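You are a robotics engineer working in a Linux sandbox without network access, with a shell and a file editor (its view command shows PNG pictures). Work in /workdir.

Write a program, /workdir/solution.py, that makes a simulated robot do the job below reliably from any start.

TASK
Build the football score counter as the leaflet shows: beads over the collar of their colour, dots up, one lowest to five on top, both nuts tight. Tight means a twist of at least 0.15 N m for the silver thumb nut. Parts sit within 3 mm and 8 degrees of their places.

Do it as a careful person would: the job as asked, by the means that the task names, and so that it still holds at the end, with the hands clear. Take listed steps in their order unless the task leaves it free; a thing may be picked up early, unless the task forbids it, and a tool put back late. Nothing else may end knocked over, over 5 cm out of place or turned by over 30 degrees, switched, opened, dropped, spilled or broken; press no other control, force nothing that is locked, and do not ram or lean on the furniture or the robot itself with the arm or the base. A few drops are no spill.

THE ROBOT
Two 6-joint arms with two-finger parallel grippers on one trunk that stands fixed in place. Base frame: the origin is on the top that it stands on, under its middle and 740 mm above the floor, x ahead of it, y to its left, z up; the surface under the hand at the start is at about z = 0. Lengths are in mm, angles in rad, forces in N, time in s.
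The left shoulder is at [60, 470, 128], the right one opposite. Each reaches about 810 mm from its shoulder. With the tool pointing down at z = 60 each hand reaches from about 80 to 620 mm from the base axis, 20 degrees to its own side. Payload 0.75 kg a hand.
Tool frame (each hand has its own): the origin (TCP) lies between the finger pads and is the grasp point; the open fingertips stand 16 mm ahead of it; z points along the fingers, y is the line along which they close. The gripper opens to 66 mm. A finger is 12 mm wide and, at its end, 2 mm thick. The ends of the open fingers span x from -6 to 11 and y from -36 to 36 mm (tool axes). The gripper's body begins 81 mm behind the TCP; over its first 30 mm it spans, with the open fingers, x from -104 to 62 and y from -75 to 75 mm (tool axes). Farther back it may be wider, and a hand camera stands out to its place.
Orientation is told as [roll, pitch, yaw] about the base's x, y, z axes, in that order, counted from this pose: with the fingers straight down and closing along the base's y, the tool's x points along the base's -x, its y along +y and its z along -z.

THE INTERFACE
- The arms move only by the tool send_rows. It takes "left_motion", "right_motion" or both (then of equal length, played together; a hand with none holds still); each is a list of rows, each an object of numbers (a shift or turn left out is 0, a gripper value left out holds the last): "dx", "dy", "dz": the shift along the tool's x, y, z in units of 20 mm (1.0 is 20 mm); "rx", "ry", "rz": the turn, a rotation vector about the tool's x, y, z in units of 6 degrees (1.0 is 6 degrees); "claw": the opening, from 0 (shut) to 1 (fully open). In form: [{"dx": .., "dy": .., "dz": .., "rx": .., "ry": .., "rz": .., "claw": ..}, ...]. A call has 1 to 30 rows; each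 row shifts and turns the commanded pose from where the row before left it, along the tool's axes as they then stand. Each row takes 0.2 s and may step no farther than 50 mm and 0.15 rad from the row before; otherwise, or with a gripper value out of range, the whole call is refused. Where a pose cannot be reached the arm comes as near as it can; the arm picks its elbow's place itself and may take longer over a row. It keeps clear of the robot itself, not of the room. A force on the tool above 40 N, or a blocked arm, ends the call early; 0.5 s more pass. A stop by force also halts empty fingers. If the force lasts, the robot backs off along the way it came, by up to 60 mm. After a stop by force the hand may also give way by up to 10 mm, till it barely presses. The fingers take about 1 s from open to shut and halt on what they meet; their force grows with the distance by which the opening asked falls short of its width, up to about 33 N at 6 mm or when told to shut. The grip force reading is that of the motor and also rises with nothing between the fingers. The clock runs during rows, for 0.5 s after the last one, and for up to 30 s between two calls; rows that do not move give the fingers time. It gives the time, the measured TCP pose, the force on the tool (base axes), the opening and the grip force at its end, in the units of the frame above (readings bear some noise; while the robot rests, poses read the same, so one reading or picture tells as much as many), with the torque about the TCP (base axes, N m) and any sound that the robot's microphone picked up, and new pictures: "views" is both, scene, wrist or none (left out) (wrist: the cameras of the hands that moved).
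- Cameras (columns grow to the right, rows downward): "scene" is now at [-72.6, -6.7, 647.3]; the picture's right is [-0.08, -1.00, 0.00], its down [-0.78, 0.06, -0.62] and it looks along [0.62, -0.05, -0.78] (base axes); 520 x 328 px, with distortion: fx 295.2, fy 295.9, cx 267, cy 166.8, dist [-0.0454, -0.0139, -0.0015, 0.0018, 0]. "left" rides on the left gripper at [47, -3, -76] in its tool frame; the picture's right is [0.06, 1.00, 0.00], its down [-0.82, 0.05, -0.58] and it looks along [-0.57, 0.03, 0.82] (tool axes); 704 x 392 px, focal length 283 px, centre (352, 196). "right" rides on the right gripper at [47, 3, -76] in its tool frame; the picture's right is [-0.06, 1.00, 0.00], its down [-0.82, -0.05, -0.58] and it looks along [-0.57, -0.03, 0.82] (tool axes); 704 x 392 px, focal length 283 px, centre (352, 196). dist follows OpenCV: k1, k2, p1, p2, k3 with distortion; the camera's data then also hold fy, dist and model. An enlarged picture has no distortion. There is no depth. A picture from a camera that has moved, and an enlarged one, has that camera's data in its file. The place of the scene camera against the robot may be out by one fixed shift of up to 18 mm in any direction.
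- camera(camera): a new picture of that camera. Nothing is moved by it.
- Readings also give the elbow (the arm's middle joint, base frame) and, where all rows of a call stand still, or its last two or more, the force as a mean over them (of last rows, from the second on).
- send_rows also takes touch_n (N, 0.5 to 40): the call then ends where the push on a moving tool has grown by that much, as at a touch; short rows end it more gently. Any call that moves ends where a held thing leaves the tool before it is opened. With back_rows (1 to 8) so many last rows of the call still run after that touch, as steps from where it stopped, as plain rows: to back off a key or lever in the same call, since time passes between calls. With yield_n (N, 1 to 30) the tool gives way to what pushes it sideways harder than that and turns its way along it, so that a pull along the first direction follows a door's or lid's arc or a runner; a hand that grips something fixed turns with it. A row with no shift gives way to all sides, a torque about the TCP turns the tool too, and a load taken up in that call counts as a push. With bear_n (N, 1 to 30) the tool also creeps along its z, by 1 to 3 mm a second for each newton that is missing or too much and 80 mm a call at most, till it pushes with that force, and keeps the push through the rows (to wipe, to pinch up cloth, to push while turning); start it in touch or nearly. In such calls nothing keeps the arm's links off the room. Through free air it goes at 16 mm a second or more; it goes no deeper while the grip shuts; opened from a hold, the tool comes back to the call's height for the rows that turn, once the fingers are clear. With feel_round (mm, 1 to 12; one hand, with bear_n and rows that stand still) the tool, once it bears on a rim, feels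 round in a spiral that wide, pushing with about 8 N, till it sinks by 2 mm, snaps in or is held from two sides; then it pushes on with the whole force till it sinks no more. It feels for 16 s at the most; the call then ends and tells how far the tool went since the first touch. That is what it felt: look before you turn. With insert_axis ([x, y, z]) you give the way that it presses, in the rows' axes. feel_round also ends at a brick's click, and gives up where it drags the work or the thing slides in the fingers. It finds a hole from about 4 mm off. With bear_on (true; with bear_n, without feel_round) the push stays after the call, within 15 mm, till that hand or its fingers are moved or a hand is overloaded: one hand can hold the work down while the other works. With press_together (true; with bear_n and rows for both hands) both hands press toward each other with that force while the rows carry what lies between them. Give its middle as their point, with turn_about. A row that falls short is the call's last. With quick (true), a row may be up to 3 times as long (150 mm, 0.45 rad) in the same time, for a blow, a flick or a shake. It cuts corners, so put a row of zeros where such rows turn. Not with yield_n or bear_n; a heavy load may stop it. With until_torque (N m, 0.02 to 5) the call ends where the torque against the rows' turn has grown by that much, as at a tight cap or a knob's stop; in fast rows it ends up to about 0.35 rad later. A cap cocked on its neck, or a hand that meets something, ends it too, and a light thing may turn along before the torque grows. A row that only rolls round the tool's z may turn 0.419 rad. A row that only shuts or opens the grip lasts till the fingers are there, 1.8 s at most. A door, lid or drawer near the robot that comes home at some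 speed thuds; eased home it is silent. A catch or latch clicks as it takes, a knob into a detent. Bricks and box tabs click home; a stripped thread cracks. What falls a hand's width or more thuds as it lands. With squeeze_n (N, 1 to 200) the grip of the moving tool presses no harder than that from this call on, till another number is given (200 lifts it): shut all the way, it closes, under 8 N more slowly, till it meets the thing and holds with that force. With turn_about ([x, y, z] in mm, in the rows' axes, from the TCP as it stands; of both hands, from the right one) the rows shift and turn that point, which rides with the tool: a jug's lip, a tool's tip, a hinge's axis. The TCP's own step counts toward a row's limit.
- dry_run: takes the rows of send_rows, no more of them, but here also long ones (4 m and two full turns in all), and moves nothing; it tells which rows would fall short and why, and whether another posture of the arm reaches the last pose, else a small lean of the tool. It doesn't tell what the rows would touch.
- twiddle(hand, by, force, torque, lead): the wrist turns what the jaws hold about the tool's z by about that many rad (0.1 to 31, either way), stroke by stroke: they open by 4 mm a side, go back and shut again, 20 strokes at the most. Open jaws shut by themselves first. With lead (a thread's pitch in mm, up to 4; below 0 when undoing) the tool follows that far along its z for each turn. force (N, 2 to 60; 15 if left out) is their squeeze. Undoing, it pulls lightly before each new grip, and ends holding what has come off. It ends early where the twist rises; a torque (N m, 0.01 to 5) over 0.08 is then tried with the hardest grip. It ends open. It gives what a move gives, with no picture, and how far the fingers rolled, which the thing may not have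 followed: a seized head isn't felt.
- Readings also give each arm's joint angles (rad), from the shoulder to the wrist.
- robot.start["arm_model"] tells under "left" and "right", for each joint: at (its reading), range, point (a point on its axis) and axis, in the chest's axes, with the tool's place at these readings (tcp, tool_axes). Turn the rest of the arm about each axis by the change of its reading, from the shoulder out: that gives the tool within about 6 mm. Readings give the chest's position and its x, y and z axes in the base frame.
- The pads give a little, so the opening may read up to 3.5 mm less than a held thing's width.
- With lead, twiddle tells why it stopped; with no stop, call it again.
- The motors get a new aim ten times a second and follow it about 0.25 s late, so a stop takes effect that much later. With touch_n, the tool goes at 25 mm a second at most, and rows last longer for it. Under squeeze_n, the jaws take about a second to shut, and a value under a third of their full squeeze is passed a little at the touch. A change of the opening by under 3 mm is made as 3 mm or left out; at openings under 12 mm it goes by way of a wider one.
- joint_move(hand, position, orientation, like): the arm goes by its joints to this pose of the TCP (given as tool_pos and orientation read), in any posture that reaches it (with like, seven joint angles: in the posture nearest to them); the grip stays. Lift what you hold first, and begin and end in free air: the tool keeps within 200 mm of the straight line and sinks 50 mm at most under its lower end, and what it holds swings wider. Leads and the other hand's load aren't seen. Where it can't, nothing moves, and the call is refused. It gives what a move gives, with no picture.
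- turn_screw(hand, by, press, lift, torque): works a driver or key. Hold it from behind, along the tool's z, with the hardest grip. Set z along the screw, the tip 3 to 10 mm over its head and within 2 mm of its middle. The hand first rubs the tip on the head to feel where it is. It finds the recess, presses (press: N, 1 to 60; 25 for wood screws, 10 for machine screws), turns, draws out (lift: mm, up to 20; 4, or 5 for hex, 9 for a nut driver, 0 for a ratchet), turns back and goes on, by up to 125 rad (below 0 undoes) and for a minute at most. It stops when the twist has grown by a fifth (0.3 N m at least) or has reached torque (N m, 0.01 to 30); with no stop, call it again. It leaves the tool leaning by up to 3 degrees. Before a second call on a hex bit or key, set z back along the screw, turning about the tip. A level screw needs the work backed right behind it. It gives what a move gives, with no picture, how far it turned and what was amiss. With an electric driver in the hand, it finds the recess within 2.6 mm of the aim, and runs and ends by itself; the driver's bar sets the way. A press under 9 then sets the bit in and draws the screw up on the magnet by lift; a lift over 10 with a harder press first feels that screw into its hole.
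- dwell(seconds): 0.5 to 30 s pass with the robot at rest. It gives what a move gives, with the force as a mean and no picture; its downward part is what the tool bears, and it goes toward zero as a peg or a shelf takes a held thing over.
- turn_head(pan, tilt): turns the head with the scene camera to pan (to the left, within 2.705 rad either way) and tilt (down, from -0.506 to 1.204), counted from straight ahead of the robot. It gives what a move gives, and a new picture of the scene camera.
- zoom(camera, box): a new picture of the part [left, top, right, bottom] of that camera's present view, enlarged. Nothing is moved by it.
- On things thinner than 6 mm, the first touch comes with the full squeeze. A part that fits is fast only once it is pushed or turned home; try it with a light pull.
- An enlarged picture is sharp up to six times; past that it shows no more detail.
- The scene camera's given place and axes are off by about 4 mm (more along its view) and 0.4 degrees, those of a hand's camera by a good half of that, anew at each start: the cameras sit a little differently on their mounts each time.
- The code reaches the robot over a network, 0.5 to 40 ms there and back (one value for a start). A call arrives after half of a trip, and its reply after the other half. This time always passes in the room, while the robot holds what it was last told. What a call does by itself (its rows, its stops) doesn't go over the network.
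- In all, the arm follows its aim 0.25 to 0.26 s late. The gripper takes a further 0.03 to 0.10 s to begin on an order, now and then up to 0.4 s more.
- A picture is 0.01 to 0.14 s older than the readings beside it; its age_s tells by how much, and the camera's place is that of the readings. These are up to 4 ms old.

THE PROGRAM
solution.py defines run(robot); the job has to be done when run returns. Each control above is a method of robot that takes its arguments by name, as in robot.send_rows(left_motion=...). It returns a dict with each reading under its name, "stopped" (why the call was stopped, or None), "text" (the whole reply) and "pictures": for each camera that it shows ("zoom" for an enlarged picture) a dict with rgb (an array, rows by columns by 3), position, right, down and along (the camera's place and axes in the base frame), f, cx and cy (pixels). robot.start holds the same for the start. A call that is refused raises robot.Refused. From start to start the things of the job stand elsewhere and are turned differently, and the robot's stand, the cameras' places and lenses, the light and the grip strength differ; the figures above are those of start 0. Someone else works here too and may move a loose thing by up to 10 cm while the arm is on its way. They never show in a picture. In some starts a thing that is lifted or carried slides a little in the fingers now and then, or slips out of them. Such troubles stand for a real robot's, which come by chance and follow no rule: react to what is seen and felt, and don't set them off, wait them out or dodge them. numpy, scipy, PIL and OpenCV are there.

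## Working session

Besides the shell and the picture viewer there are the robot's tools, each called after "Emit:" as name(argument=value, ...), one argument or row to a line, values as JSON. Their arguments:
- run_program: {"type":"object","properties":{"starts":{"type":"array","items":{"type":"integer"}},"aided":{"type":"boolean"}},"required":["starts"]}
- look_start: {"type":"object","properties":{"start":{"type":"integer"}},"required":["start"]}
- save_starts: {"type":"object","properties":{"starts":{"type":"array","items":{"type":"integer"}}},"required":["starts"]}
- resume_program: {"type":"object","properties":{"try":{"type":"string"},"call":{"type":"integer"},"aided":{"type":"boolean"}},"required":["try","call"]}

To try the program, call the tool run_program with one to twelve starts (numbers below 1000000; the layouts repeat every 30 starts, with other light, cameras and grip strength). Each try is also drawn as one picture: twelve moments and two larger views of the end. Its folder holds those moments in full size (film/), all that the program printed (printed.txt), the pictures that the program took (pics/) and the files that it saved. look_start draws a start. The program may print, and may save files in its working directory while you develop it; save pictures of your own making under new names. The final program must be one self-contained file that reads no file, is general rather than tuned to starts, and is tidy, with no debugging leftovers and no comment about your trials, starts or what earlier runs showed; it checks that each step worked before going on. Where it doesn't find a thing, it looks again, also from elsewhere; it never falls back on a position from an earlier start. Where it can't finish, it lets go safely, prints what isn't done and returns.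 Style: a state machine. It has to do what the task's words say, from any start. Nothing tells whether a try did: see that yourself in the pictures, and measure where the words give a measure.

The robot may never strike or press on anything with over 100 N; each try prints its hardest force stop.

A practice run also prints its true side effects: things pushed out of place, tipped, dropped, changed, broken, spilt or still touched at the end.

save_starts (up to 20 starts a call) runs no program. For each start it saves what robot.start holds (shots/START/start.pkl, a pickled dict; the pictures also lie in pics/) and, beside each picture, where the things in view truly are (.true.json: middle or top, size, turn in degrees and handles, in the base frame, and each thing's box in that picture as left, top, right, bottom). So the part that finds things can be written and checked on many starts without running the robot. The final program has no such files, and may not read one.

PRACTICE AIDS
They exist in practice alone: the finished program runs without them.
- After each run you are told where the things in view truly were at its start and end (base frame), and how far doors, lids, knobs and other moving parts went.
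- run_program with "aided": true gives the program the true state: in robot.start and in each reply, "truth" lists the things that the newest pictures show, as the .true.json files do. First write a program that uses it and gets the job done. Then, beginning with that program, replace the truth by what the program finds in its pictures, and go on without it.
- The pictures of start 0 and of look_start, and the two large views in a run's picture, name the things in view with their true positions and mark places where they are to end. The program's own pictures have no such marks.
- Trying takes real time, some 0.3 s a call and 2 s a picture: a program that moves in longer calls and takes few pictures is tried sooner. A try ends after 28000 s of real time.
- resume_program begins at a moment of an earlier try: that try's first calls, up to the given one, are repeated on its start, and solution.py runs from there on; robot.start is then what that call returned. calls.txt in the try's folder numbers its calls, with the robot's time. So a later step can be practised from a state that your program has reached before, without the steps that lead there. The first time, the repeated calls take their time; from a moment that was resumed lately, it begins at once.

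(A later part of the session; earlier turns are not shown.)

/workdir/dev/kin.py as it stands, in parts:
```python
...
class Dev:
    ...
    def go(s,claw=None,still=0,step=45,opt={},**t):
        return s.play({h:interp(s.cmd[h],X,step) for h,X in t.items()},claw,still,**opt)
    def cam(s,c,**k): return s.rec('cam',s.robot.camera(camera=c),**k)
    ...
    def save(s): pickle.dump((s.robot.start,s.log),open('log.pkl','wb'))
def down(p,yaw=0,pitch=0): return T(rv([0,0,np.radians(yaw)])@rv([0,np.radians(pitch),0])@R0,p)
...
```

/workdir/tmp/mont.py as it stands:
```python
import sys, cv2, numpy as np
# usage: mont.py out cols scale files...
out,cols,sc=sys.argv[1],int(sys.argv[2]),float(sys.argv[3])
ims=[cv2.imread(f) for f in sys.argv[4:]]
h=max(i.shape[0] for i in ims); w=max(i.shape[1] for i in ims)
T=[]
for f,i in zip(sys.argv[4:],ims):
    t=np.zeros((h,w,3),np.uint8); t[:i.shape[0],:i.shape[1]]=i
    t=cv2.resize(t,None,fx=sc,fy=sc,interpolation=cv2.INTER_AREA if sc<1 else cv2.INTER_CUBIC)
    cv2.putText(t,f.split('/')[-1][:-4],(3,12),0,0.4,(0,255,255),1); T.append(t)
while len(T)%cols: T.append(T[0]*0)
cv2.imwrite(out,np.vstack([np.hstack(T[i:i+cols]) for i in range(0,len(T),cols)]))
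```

View /workdir/tmp/m.png

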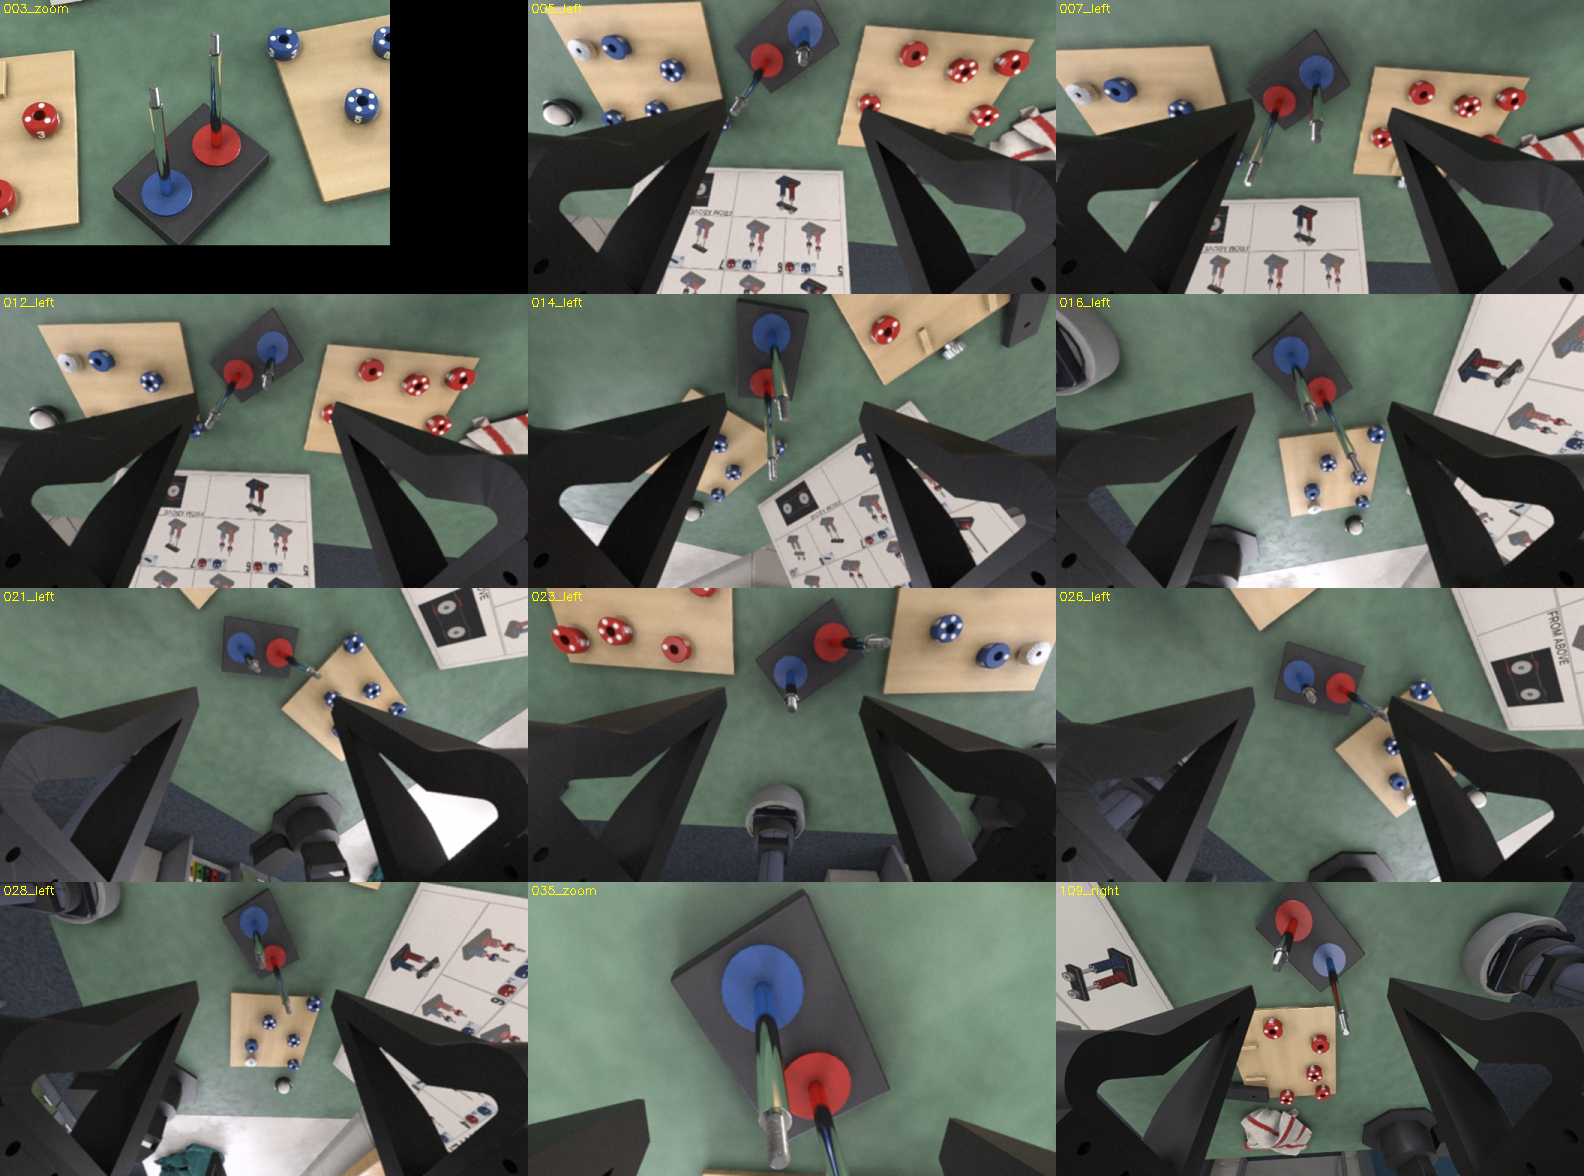

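```bash
cd /workdir
python3 - <<'E'
import json,numpy as np,pickle
for s in range(30):
    t=json.load(open(f'shots/{s}/pics/000_scene.true.json'))['things']
    f=[x for x in t if 'foot' in x['name']][0]; c=np.array(f['centre'][:2]); a=np.radians(f['yaw']); u=np.array([np.cos(a),np.sin(a)])
    L=np.array([60,470]);R=np.array([60,-470]); r=c-31*u;b=c+31*u
    n=lambda v:int(np.linalg.norm(v))
    d=pickle.load(open(f'shots/{s}/start.pkl','rb'))
    print(s,'red',n(r-L),n(r-R),'blue',n(b-L),n(b-R),'mid',n(c-L),n(c-R),'|',max(min(n(r-L),n(r-R)),min(n(b-L),n(b-R)),min(n(c-L),n(c-R))), d['chest position'] if s<4 else '')
E
cat > solution.py <<'E'
import sys; sys.path.insert(0,'/workdir/dev')
from kin import *
def run(robot):
    d=Dev(robot)
    d.go(left=down([230,200,240]),right=down([230,-200,240]))
    d.go(left=down([150,110,160],0),right=down([150,-130,200],90,-45),still=1); d.cam('right')
    d.go(left=down([150,110,160],-90),still=1); d.cam('right')
    d.go(left=down([150,110,160],90),still=1,claw=.45); d.cam('right')
    d.go(left=down([150,110,200],0),still=1,claw=.45)
    d.go(left=down([200,110,200],0,-70),still=1); d.cam('scene');d.cam('right')
    d.save()
E
```

```text
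0 red 478 584 blue 531 527 mid 504 555 | 527 [-0.3, -0.1, 127.9]
1 red 425 604 blue 481 546 mid 453 575 | 481 [-0.0, -0.0, 128.1]
2 red 498 533 blue 545 539 mid 521 535 | 539 [0.0, 0.1, 127.9]
3 red 426 638 blue 479 582 mid 452 610 | 479 [0.1, -0.1, 128.1]
4 red 523 497 blue 577 437 mid 550 467 | 497 
5 red 638 470 blue 596 452 mid 617 460 | 470 
6 red 450 545 blue 490 550 mid 469 547 | 490 
7 red 572 470 blue 513 496 mid 543 482 | 496 
8 red 518 518 blue 456 556 mid 487 537 | 518 
9 red 606 499 blue 549 547 mid 577 523 | 547 
10 red 539 490 blue 533 453 mid 535 471 | 490 
11 red 464 558 blue 520 500 mid 492 529 | 500 
12 red 563 436 blue 508 496 mid 535 466 | 496 
13 red 440 596 blue 495 538 mid 467 567 | 495 
14 red 428 598 blue 483 586 mid 455 592 | 483 
15 red 508 580 blue 564 530 mid 536 555 | 536 
16 red 456 565 blue 499 574 mid 477 569 | 499 
17 red 468 595 blue 448 563 mid 457 579 | 468 
18 red 542 537 blue 568 576 mid 554 556 | 568 
19 red 448 521 blue 391 562 mid 420 541 | 448 
20 red 541 532 blue 542 587 mid 541 560 | 542 
21 red 601 536 blue 587 488 mid 593 512 | 536 
22 red 595 518 blue 581 473 mid 587 495 | 518 
23 red 438 521 blue 449 543 mid 443 531 | 449 
24 red 592 489 blue 538 543 mid 565 516 | 538 
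25 red 470 615 blue 425 605 mid 447 609 | 470 
26 red 515 531 blue 569 473 mid 542 502 | 515 
27 red 498 606 blue 444 608 mid 470 606 | 498 
28 red 480 547 blue 502 581 mid 490 563 | 502 
29 red 461 612 blue 506 552 mid 483 582 | 506 
```

Emit:
run_program(
  starts=[18],
)

```text
start 18: the program ran to its end; ended at 17 s after 11 calls; force stops 0; side effects: none; picture: runs/009_start18/film.png
truly, at the start (base frame, mm): score counter foot middle [356.0, 1.0, 94.0], turned 7.0 degrees; red number one bead middle [242.0, 144.0, 17.0], turned -2.0 degrees; red number two bead middle [247.0, 319.0, 17.0], turned -3.0 degrees; red number three bead middle [321.0, 159.0, 17.0], turned 129.0 degrees; red number four bead middle [487.0, 236.0, 9.0], turned -105.0 degrees; red number five bead middle [276.0, 253.0, 17.0], turned 169.0 degrees; blue number one bead middle [303.0, -213.0, 17.0], turned -75.0 degrees; blue number two bead middle [373.0, -96.0, 17.0], turned 34.0 degrees; blue number three bead middle [427.0, -130.0, 17.0], turned 103.0 degrees; blue number four bead middle [401.0, -185.0, 17.0], turned -139.0 degrees; blue number five bead middle [383.0, -285.0, 17.0], turned 121.0 degrees; counter end bar middle [380.0, 264.0, 23.0], turned -145.0 degrees; silver thumb nut middle [466.0, 125.0, 10.0], turned -36.0 degrees; silver thumb nut middle [300.0, -139.0, 18.0], turned 137.0 degrees; blue bead board middle [330.0, -192.0, 4.0], turned -93.0 degrees; red bead board middle [330.0, 230.0, 8.0], turned -90.0 degrees
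truly, at the end (base frame, mm): score counter foot middle [356.0, 1.0, 94.0], turned 7.0 degrees; red number one bead middle [242.0, 144.0, 17.0], turned -2.0 degrees; red number two bead middle [247.0, 319.0, 17.0], turned -3.0 degrees; red number three bead middle [321.0, 159.0, 17.0], turned 129.0 degrees; red number four bead middle [487.0, 236.0, 9.0], turned -105.0 degrees; red number five bead middle [276.0, 253.0, 17.0], turned 169.0 degrees; blue number two bead middle [373.0, -96.0, 17.0], turned 34.0 degrees; blue number three bead middle [427.0, -130.0, 17.0], turned 103.0 degrees; blue number four bead middle [401.0, -185.0, 17.0], turned -139.0 degrees; counter end bar middle [380.0, 264.0, 23.0], turned -145.0 degrees; silver thumb nut middle [466.0, 125.0, 10.0], turned -36.0 degrees; silver thumb nut middle [300.0, -139.0, 18.0], turned 137.0 degrees; blue bead board middle [330.0, -192.0, 4.0], turned -93.0 degrees; red bead board middle [330.0, 230.0, 8.0], turned -90.0 degrees; small ball dish middle [353.0, -385.0, 10.0], turned -79.0 degrees
```

```bash
cd /workdir; R=$(ls -d runs/* | tail -1); cat $R/printed.txt; python3 - <<E
import cv2,glob,numpy as np
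fs=sorted(f for f in glob.glob('$R/pics/*right.png') if '000_' not in f)
ims=[(255*(cv2.imread(f)[::-1,::-1]/255)**.6).astype(np.uint8) for f in fs]
cv2.imwrite('tmp/m.png',np.vstack([np.hstack(ims[:2]),np.hstack(ims[2:4])])); print(fs)
E
```

```text
['runs/009_start18/pics/003_right.png', 'runs/009_start18/pics/006_right.png', 'runs/009_start18/pics/009_right.png', 'runs/009_start18/pics/013_right.png']
```

View /workdir/tmp/m.png

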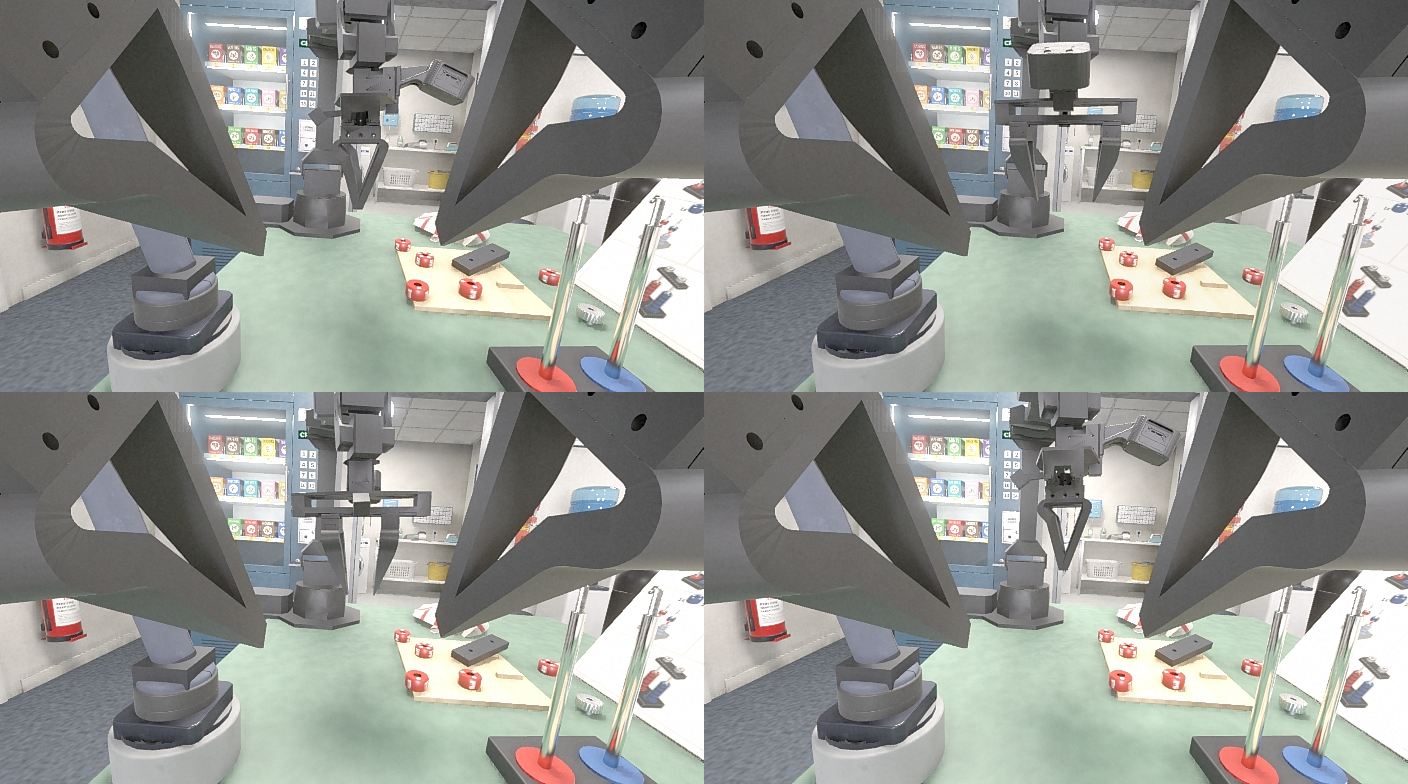

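```bash
cd /workdir
python3 tmp/mont.py tmp/m.png 2 1 $(for s in 0 2; do ls runs/008_start$s/pics/*zoom.png | sed -n '2p;32p'; done) $(for s in 7 12; do ls runs/008_start$s/pics/*zoom.png | sed -n '32p'; done)
```

```text
(no output)
```

View /workdir/tmp/m.png

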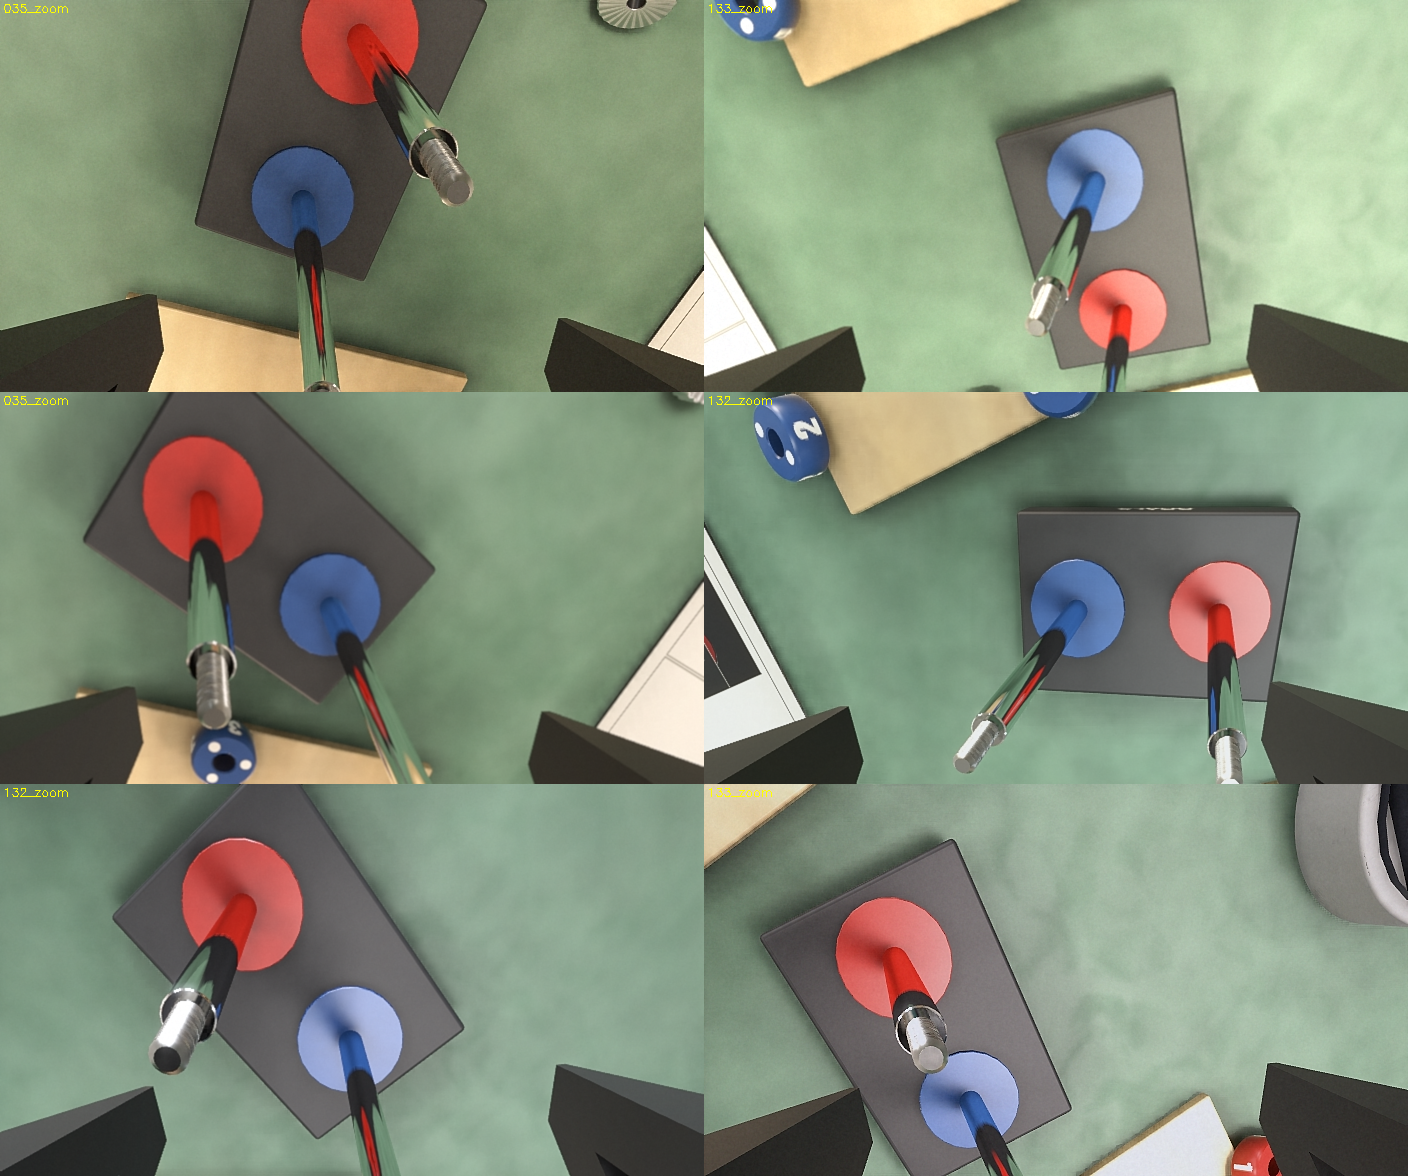

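```bash
cd /workdir; mkdir -p src; cat > src/a_geometry.py <<'E'
import itertools

import cv2
import numpy as np
from scipy import ndimage
from scipy.optimize import least_squares
from scipy.spatial.transform import Rotation

cv2.setNumThreads(1)

# ---------------------------------------------------------------- geometry

X_AXIS, Y_AXIS, UP = np.eye(3)
TOOL_DOWN = np.diag([-1.0, 1.0, -1.0])
RAD = np.pi / 180


def norm(v):
    return float(np.linalg.norm(v))


def unit(v):
    v = np.asarray(v, float)
    return v / np.maximum(np.linalg.norm(v, axis=-1, keepdims=True), 1e-12)


def rot(vector):
    return cv2.Rodrigues(np.asarray(vector, float).reshape(3))[0]


def rotvec(matrix):
    return Rotation.from_matrix(matrix).as_rotvec()


def pose(rotation=None, position=(0, 0, 0)):
    m = np.eye(4)
    if rotation is not None:
        m[:3, :3] = rotation
    m[:3, 3] = position
    return m


def inv(m):
    return pose(m[:3, :3].T, -m[:3, :3].T @ m[:3, 3])


def apply(m, points):
    return np.asarray(points, float) @ m[:3, :3].T + m[:3, 3]


def shifted(m, by):
    return pose(m[:3, :3], m[:3, 3] + by)


def nudged(m, step):
    """The pose shifted by step[:3] and turned by step[3:] about its own origin (outer axes)."""
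    return pose(rot(step[3:]) @ m[:3, :3], m[:3, 3] + step[:3])


def gap(a, b):
    """The step that nudges pose a onto pose b."""
    return np.r_[b[:3, 3] - a[:3, 3], rotvec(b[:3, :3] @ a[:3, :3].T)]


def angle(a, b):
    return float(np.arccos(np.clip(unit(a) @ unit(b), -1, 1)))


def swing(a, b):
    """The smallest rotation that takes direction a to direction b."""
    axis = np.cross(a, b)
    if norm(axis) < 1e-9:
        axis = np.cross(a, [0.6, 0.8, 0.0])
    return rot(unit(axis) * angle(a, b))


def heading(yaw):
    return np.array([np.cos(yaw), np.sin(yaw), 0.0])


def around(count):
    """Level unit vectors, evenly spread."""
    a = (np.arange(count) + 0.5) * 2 * np.pi / count
    return np.stack([np.cos(a), np.sin(a), 0 * a], 1)
E
cat > src/c_edges.py <<'E'

# ---------------------------------------------------------------- pictures and edge fitting

# The change of Lab colour that an edge shows from inside to outside; zeros stand for any change.
ANY, RED, BLUE, LIGHTER, DARKER = range(5)
EDGE_COLOUR = np.array([[0, 0, 0], [0, -1.6, 0], [0, -0.4, 1.5], [1, 0, 0], [-1, 0, 0]], np.float32)
CHROMA_WEIGHT = np.array([1, 1.7, 1.7], np.float32)


class Picture:
    """A pinhole picture; `pose` is the camera's place (right, down, along) in the base frame."""

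    def __init__(self, shot):
        rgb = np.ascontiguousarray(shot["rgb"])
        self.f, self.centre = float(shot["f"]), np.array([shot["cx"], shot["cy"]], float) - PIXEL_SHIFT
        if shot.get("dist") is not None:
            lens = np.array([[self.f, 0, self.centre[0]], [0, shot["fy"], self.centre[1]], [0, 0, 1]])
            plain = lens.copy()
            plain[1, 1] = self.f
            rgb = cv2.undistort(rgb, lens, np.asarray(shot["dist"], float), None, plain)
        self.rgb = rgb
        self.lab = cv2.cvtColor(rgb.astype(np.float32) / 255, cv2.COLOR_RGB2Lab)
        self.size = np.array(rgb.shape[1::-1])
        axes = np.stack([shot["right"], shot["down"], shot["along"]], 1)
        self.pose = pose(Rotation.from_matrix(axes).as_matrix(), shot["position"])
        self.hidden = np.zeros(rgb.shape[:2], np.uint8)

    def pixels(self, points):
        """Pixels of points given in the camera's frame."""
        return self.f * points[..., :2] / np.maximum(points[..., 2:], 1.0) + self.centre

    def project(self, points):
        return self.pixels(apply(inv(self.pose), points))

    def ray(self, pixel):
        flat = (np.asarray(pixel, float) - self.centre) / self.f
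        return unit(np.concatenate([flat, np.ones(flat.shape[:-1] + (1,))], -1)) @ self.pose[:3, :3].T

    def at_height(self, pixel, z):
        ray = self.ray(pixel)
        return self.pose[:3, 3] + ray * (z - self.pose[2, 3]) / np.minimum(ray[..., 2:], -1e-3)

    def shows(self, pixels, margin=2):
        inside = np.all((pixels >= margin) & (pixels <= self.size - 1 - margin), -1)
        index = np.clip(np.rint(pixels), 0, self.size - 1).astype(int)
        return inside & (self.hidden[index[..., 1], index[..., 0]] == 0)

    def hide(self, points, grow=0):
        """Marks the hull of these points (camera frame) as covered."""
        points = points[points[:, 2] > 5]
        if len(points) > 2:
            hull = cv2.convexHull(np.clip(self.pixels(points), -2e4, 2e4).astype(np.int32))
            cv2.fillConvexPoly(self.hidden, hull, 1)
            if grow >= 1:
                cv2.polylines(self.hidden, [hull], True, 1, int(2 * grow))

    def sample(self, pixels, image=None):
        """Colours at a 2-d array of pixels."""
        return cv2.remap(self.lab if image is None else image, pixels.astype(np.float32), None,
                         cv2.INTER_LINEAR, borderMode=cv2.BORDER_REPLICATE)


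class Edges:
    """Points on the edges of a shape, with tangents, outward directions, kinds and group names."""

    def __init__(self):
        self.parts = []

    def add(self, points, tangents, outward, kind, group, keep=None):
        rows = np.concatenate(np.broadcast_arrays(points, tangents, outward), 1)
        rows = rows if keep is None else rows[keep]
        self.parts.append((rows, kind, group))

    def circle(self, centre, radius, count, kind, group, keep=None):
        """A level circle; keep(outward, points) picks the part that is in sight."""
        out = around(count)
        points = np.asarray(centre) + radius * out
        self.add(points, np.cross(UP, out), out, kind, group, None if keep is None else keep(out, points))

    def line(self, a, b, outward, count, kind, group):
        share = (np.arange(count)[:, None] + 0.5) / count
        self.add(a + (b - a) * share, unit(b - a), outward, kind, group)

    def flanks(self, eye, centre, radius, low, high, count, kind, group):
        """The two outlines of an upright cylinder."""
        to_eye = (eye - centre) * [1, 1, 0]
        cos = radius / max(norm(to_eye), 1e-6)
        if cos < 0.8:
            for side in (-1, 1):
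                out = cos * unit(to_eye) + side * np.sqrt(1 - cos * cos) * np.cross(UP, unit(to_eye))
                foot = np.asarray(centre) * [1, 1, 0] + radius * out
                self.line(foot + low * UP, foot + high * UP, out, count, kind, group)

    def done(self, keep=None):
        rows = np.concatenate([p[0] for p in self.parts])
        self.kind = np.concatenate([np.full(len(p[0]), p[1]) for p in self.parts])
        self.group = np.concatenate([np.full(len(p[0]), p[2]) for p in self.parts])
        if keep is not None:
            mask = keep(rows[:, :3], self.group)
            rows, self.kind, self.group = rows[mask], self.kind[mask], self.group[mask]
        self.points, self.tangents, self.outward = rows[:, :3], rows[:, 3:6], rows[:, 6:]
        return self


def behind_cylinder(eye, points, centre, radius, low, high):
    """Which points an upright cylinder hides from the eye."""
    way = eye - points
    rise = np.where(np.abs(way[:, 2]) < 1e-6, 1e-6, way[:, 2])
    first, last = np.sort(np.stack([low - points[:, 2], high - points[:, 2]]) / rise, 0).clip(0, 1)
    offset = (np.asarray(centre) - points)[:, :2]
    nearest = np.clip((offset * way[:, :2]).sum(1) / ((way[:, :2] ** 2).sum(1) + 1e-9), first, last)
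    return (last > first) & (np.linalg.norm(way[:, :2] * nearest[:, None] - offset, axis=1) < radius)


def edge_normals(picture, seen, edges):
    """Pixels and outward normals of edges whose shape stands at `seen` in the camera's frame."""
    points = apply(seen, edges.points)
    pixels = picture.pixels(points)
    along = unit(picture.pixels(points + 0.1 * edges.tangents @ seen[:3, :3].T) - pixels)
    normals = np.stack([along[:, 1], -along[:, 0]], 1)
    out = picture.pixels(points + 0.1 * edges.outward @ seen[:3, :3].T) - pixels
    return pixels, normals * np.where((normals * out).sum(1) < 0, -1, 1)[:, None]


def edge_profiles(picture, pixels, normals, kinds, reach):
    """The strength of the wanted colour change along each normal, and the offsets in pixels."""
    step = 0.5 if reach <= 6 else 1.0
    offsets = np.arange(-np.ceil(reach) - 4, np.ceil(reach) + 4.01, step)
    line = pixels[:, None] + offsets[None, :, None] * normals[:, None]
    aside = normals[:, None, ::-1] * [1, -1]
    colours = sum(picture.sample(line + shift * aside) for shift in (-1.5, -0.5, 0.5, 1.5)) / 4
    change = ndimage.gaussian_filter1d(colours, 1.0 / step, axis=1, order=1) / step
    strength = np.where((kinds == ANY)[:, None], np.linalg.norm(change * CHROMA_WEIGHT, axis=2),
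                        np.einsum("nsc,nc->ns", change, EDGE_COLOUR[kinds]))
    keep = np.abs(offsets) <= reach + 1
    return (strength * picture.shows(line))[:, keep].clip(0), offsets[keep]


def edge_candidates(strength, offsets, most=4):
    """Offsets and weights (0 to 1) of the strongest peaks of each profile."""
    left, mid, right = strength[:, :-2], strength[:, 1:-1], strength[:, 2:]
    height = np.where((mid > left) & (mid >= right) & (left > 0) & (right > 0), mid, 0)
    best = np.argsort(-height, axis=1)[:, :most]
    left, mid, right, height = (np.take_along_axis(a, best, 1) for a in (left, mid, right, height))
    fine = 0.5 * (left - right) / np.minimum(left - 2 * mid + right, -1e-6)
    where = offsets[1:-1][best] + fine.clip(-0.5, 0.5) * (offsets[1] - offsets[0])
    power = np.maximum(height - 0.7, 0) ** 2
    return where, power / (power + 2.0 ** 2) * (0.5 + 0.5 * height / (height[:, :1] + 1e-6))


class Fit:
    """A shape's pose as fitted to a picture, with the share of each edge group that was found."""

    def __init__(self, where, information, edges, support):
        self.pose, self.information = where, information
        self.edges, self.support = edges, support

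    def found(self, *groups):
        """(mean support, number of points in sight) of these groups, or of all."""
        mask = np.isfinite(self.support)
        if groups:
            mask &= np.isin(self.edges.group, groups)
        return (float(self.support[mask].mean()) if mask.any() else 0.0), int(mask.sum())


def fit_shape(picture, shape, guess, leeway, reaches):
    """Refines the pose `guess` (base frame) of shape(eye) -> Edges in a picture.

    leeway is the spread of the guess: six sigmas (mm, rad) or a covariance.
    reaches lists how far edges are sought in each round, in pixels."""
    leeway = np.asarray(leeway, float)
    prior = np.diag(leeway ** -2) if leeway.ndim == 1 else np.linalg.inv(leeway)
    to_camera, where = inv(picture.pose), guess.copy()
    for reach in reaches:
        edges = shape(apply(inv(where), picture.pose[:3, 3]))
        pixels, normals = edge_normals(picture, to_camera @ where, edges)
        use = picture.shows(pixels, 3)
        support = np.full(len(use), np.nan)
        if use.sum() < 8:
            return Fit(where, prior, edges, support)
        pixels, normals, points = pixels[use], normals[use], edges.points[use]
        offsets, weights = edge_candidates(*edge_profiles(picture, pixels, normals, edges.kind[use], reach))
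        for width in np.geomspace(0.6 * reach, max(0.2 * reach, 0.6), 5):
            arms = points @ where[:3, :3].T
            seen = apply(to_camera, arms + where[:3, 3])
            misses = offsets - ((picture.pixels(seen) - pixels) * normals).sum(1, keepdims=True)
            shares = weights * np.exp(-0.5 * (misses / width) ** 2)
            trust = shares.sum(1) / (shares.sum(1) + 0.15)
            miss = (shares * misses).sum(1) / (shares.sum(1) + 1e-9)
            depth = np.maximum(seen[:, 2:], 1.0)
            slope = picture.f / depth * np.c_[normals, -(normals * seen[:, :2] / depth).sum(1)]
            slope = slope @ to_camera[:3, :3]
            jacobian = np.c_[slope, np.cross(arms, slope)]
            weighted = jacobian.T * trust / (2.0 * width) ** 2
            information = weighted @ jacobian + prior
            where = nudged(where, np.linalg.solve(information, weighted @ miss + prior @ gap(where, guess)))
        support[use] = (weights * np.exp(-0.5 * (misses / 1.2) ** 2)).max(1)
    fit = Fit(where, information, edges, support)
    fit.raw = (use, pixels + normals * ((shares * offsets).sum(1) / (shares.sum(1) + 1e-9))[:, None], normals, trust)  # DEV
    return fit
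E
cat > dev/load.py <<'E'
import glob,json,pickle,os,sys,cv2,numpy as np
PIXEL_SHIFT=0.5
for _f in sorted(glob.glob('/workdir/src/*.py')): exec(compile(open(_f).read(),_f,'exec'))
def shot(png):
    d=json.load(open(png[:-4]+'.json')); d={k:(np.array(v) if isinstance(v,list) else v) for k,v in d.items()}
    d['rgb']=cv2.imread(png)[:,:,::-1].copy(); return d
def draw(pic,fit,scale=1,im=None):
    if im is None: im=cv2.resize(pic.rgb[:,:,::-1].copy(),None,fx=scale,fy=scale,interpolation=cv2.INTER_CUBIC)
    px=pic.project(apply(fit.pose,fit.edges.points))
    for p,s in zip(px,fit.support):
        if abs(p).max()>5000: continue
        c=(128,128,128) if not np.isfinite(s) else (0,255,255) if s>.35 else (255,0,255)
        cv2.circle(im,tuple(np.rint(((p+.5)*scale-.5)*16).astype(int)),12,c,-1,cv2.LINE_AA,4)
    return im
def sheet(ims,cols,out='/workdir/tmp/m.png',scale=1):
    h=max(i.shape[0] for i in ims); w=max(i.shape[1] for i in ims); Ts=[]
    for i in ims:
        t=np.zeros((h,w,3),np.uint8); t[:i.shape[0],:i.shape[1]]=i; Ts.append(t)
    while len(Ts)%cols: Ts.append(Ts[0]*0)
    im=np.vstack([np.hstack(Ts[i:i+cols]) for i in range(0,len(Ts),cols)])
    if scale!=1: im=cv2.resize(im,None,fx=scale,fy=scale,interpolation=cv2.INTER_AREA)
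    cv2.imwrite(out,im)
def label(im,t,y=14):
    cv2.putText(im,t,(3,y),0,0.45,(0,0,0),3); cv2.putText(im,t,(3,y),0,0.45,(255,255,255),1); return im
np.set_printoptions(precision=2,suppress=True,linewidth=170)
E
cat > tmp/foot0.py <<'E'
exec(open('/workdir/dev/load.py').read())
G=dict(L=60.,W=40.,H=16.,cr=22.,ct=1.,sp=32.,rr=4.5,sh=165.,tr=3.,top=187.,fr=2.0)
def foot_shape(eye,g=G,tips=True):
    e=Edges(); half=np.array([g['L'],g['W'],0])
    for ax in(0,1):
        for s in(-1,1):
            out=s*np.eye(3)[ax]; al=np.eye(3)[1-ax]*(half[1-ax]-4); mid=out*half[ax]
            vis=eye@out>half[ax]
            n=int(half[1-ax]/2)
            e.line(mid-al+UP*(0 if vis else g['H']),mid+al+UP*(0 if vis else g['H']),out,n,ANY,'bottom' if vis else 'top')
    rods=[np.array([s*g['sp'],0,0]) for s in(-1,1)]
    for c,k in zip(rods,(RED,BLUE)):
        e.circle(c+UP*(g['H']+g['ct']),g['cr'],48,k,'collar')
        if tips:
            e.flanks(eye,c,g['rr'],g['H']+40,g['sh']-2,24,ANY,'rod')
            e.flanks(eye,c,g['tr'],g['sh']+3,g['top']-2,12,ANY,'thread')
            e.circle(c+UP*g['sh'],g['rr'],24,ANY,'shoulder')
            e.circle(c+UP*g['top'],g['fr'],16,ANY,'flat')
    def keep(P,grp):
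        m=np.ones(len(P),bool)
        for c in rods:
            own=np.linalg.norm((P-c)[:,:2],axis=1)<5.5
            m&=own|~behind_cylinder(eye,P,c,g['rr']+1,0,g['top'])
            m&=~((grp=='shoulder')&behind_cylinder(eye,P,c,g['tr']+.3,g['sh'],g['top']))
        return m
    return e.done(keep)
def collars(pic):
    a,b=pic.lab[...,1],pic.lab[...,2]; out=[]
    for m in((a>20)&(a>b*.9),(b<-12)):
        n,lab,st,c=cv2.connectedComponentsWithStats(m.astype(np.uint8)); out.append([(c[i],st[i,4]) for i in range(1,n) if st[i,4]>150])
    return out
def hide_fingers(pic,tool,opening=66):
    for s in(-1,1):
        P=np.array([[x*sx,s*(opening/2+y),z] for x,ys,z in((9,(-2,5),19),(32,(-2,26),-55)) for y in ys for sx in(-1,1)])
        pic.hide(apply(inv(pic.pose)@tool,P),3)
FOOT={0:(305,29,-93),2:(302,8,-21),7:(265,-33,130),12:(233,-37,82)}
sys.path.insert(0,'/workdir/dev'); import kin
def items(s):
    st,log=pickle.load(open(f'/workdir/runs/008_start{s}/log.pkl','rb'))
    fs=[f for f in sorted(glob.glob(f'/workdir/runs/008_start{s}/pics/*.png')) if '000_' not in f]
    es=[e for e in log if e['kind']!='rows']; assert len(es)==len(fs)
    last=None;k=0
    for e in log:
        if e['kind']=='rows': last=e; continue
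        f=fs[k];k+=1
        h=e.get('cam') or list(e['r']['pictures'])[0]
        yield st,f,h,e.get('tag'),last
def track(pic,W,prev=None):
    cs=collars(pic); g=W if prev is None else prev
    if prev is None:
        want=[pic.project(apply(W,[sx*G['sp'],0,G['H']])) for sx in(-1,1)]
        best=min(((r[0],b[0]) for r in cs[0] for b in cs[1]),key=lambda p:norm(p[0]-want[0])+norm(p[1]-want[1])+3*norm(p[0]-p[1]-want[0]+want[1]),default=None)
        if best is None: return None
        R=swing(pic.ray((want[0]+want[1])/2),pic.ray((best[0]+best[1])/2)); c=pic.pose[:3,3]
        g=pose(R@W[:3,:3],c+R@(W[:3,3]-c))
    z=pic.f/283
    f=fit_shape(pic,lambda e:foot_shape(e,tips=False),g,[20,20,20,.05,.05,.1],[8*z,4*z,3])
    f2=fit_shape(pic,foot_shape,f.pose,np.linalg.inv(f.information)*9,[10*z,6*z,3*z,3])
    return f2
if __name__=='__main__':
    ims=[]
    for s in(0,12):
        W=pose(rot([0,0,FOOT[s][2]*RAD]),[*FOOT[s][:2],0])
        for i,(st,f,h,tag,last) in enumerate(items(s)):
            if i not in(1,15,16,58): continue
            pic=Picture(shot(f))
            if h!='scene': hide_fingers(pic,kin.T(kin.RR(last['r'][h+'_orientation']),last['r'][h+'_tool_pos']))
            fit=track(pic,W); print(f,gap(W,fit.pose)/[1,1,1,RAD,RAD,RAD],fit.found())
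            if i!=16: ims.append(draw(pic,fit))
    sheet(ims,2)
E
python3 tmp/foot0.py
```

```text
/workdir/runs/008_start0/pics/003_zoom.png [13.69 -7.71  6.71 -0.06 -1.79 -0.91] (0.7631375958623644, 391)
/workdir/runs/008_start0/pics/035_zoom.png [1.66 7.95 2.83 1.4  1.27 2.74] (0.6121752675891254, 279)
/workdir/runs/008_start0/pics/038_zoom.png [1.68 8.19 1.65 1.34 1.27 2.69] (0.6006438169586018, 295)
/workdir/runs/008_start0/pics/133_zoom.png [ 8.42  1.37  4.27 -0.2  -1.38 -1.99] (0.6363237943968792, 296)
/workdir/runs/008_start12/pics/003_zoom.png [-10.45  -2.41  -1.18   0.45  -0.77   0.53] (0.7821271989056512, 391)
/workdir/runs/008_start12/pics/035_zoom.png [1.91 2.07 5.21 1.49 0.09 2.23] (0.6578918333975311, 241)
/workdir/runs/008_start12/pics/038_zoom.png [0.85 2.8  8.09 2.4  1.44 2.35] (0.6543141131410365, 254)
/workdir/runs/008_start12/pics/133_zoom.png [ 5.86  3.82 -0.51 -0.7  -4.82  0.12] (0.4877805555332694, 286)
```

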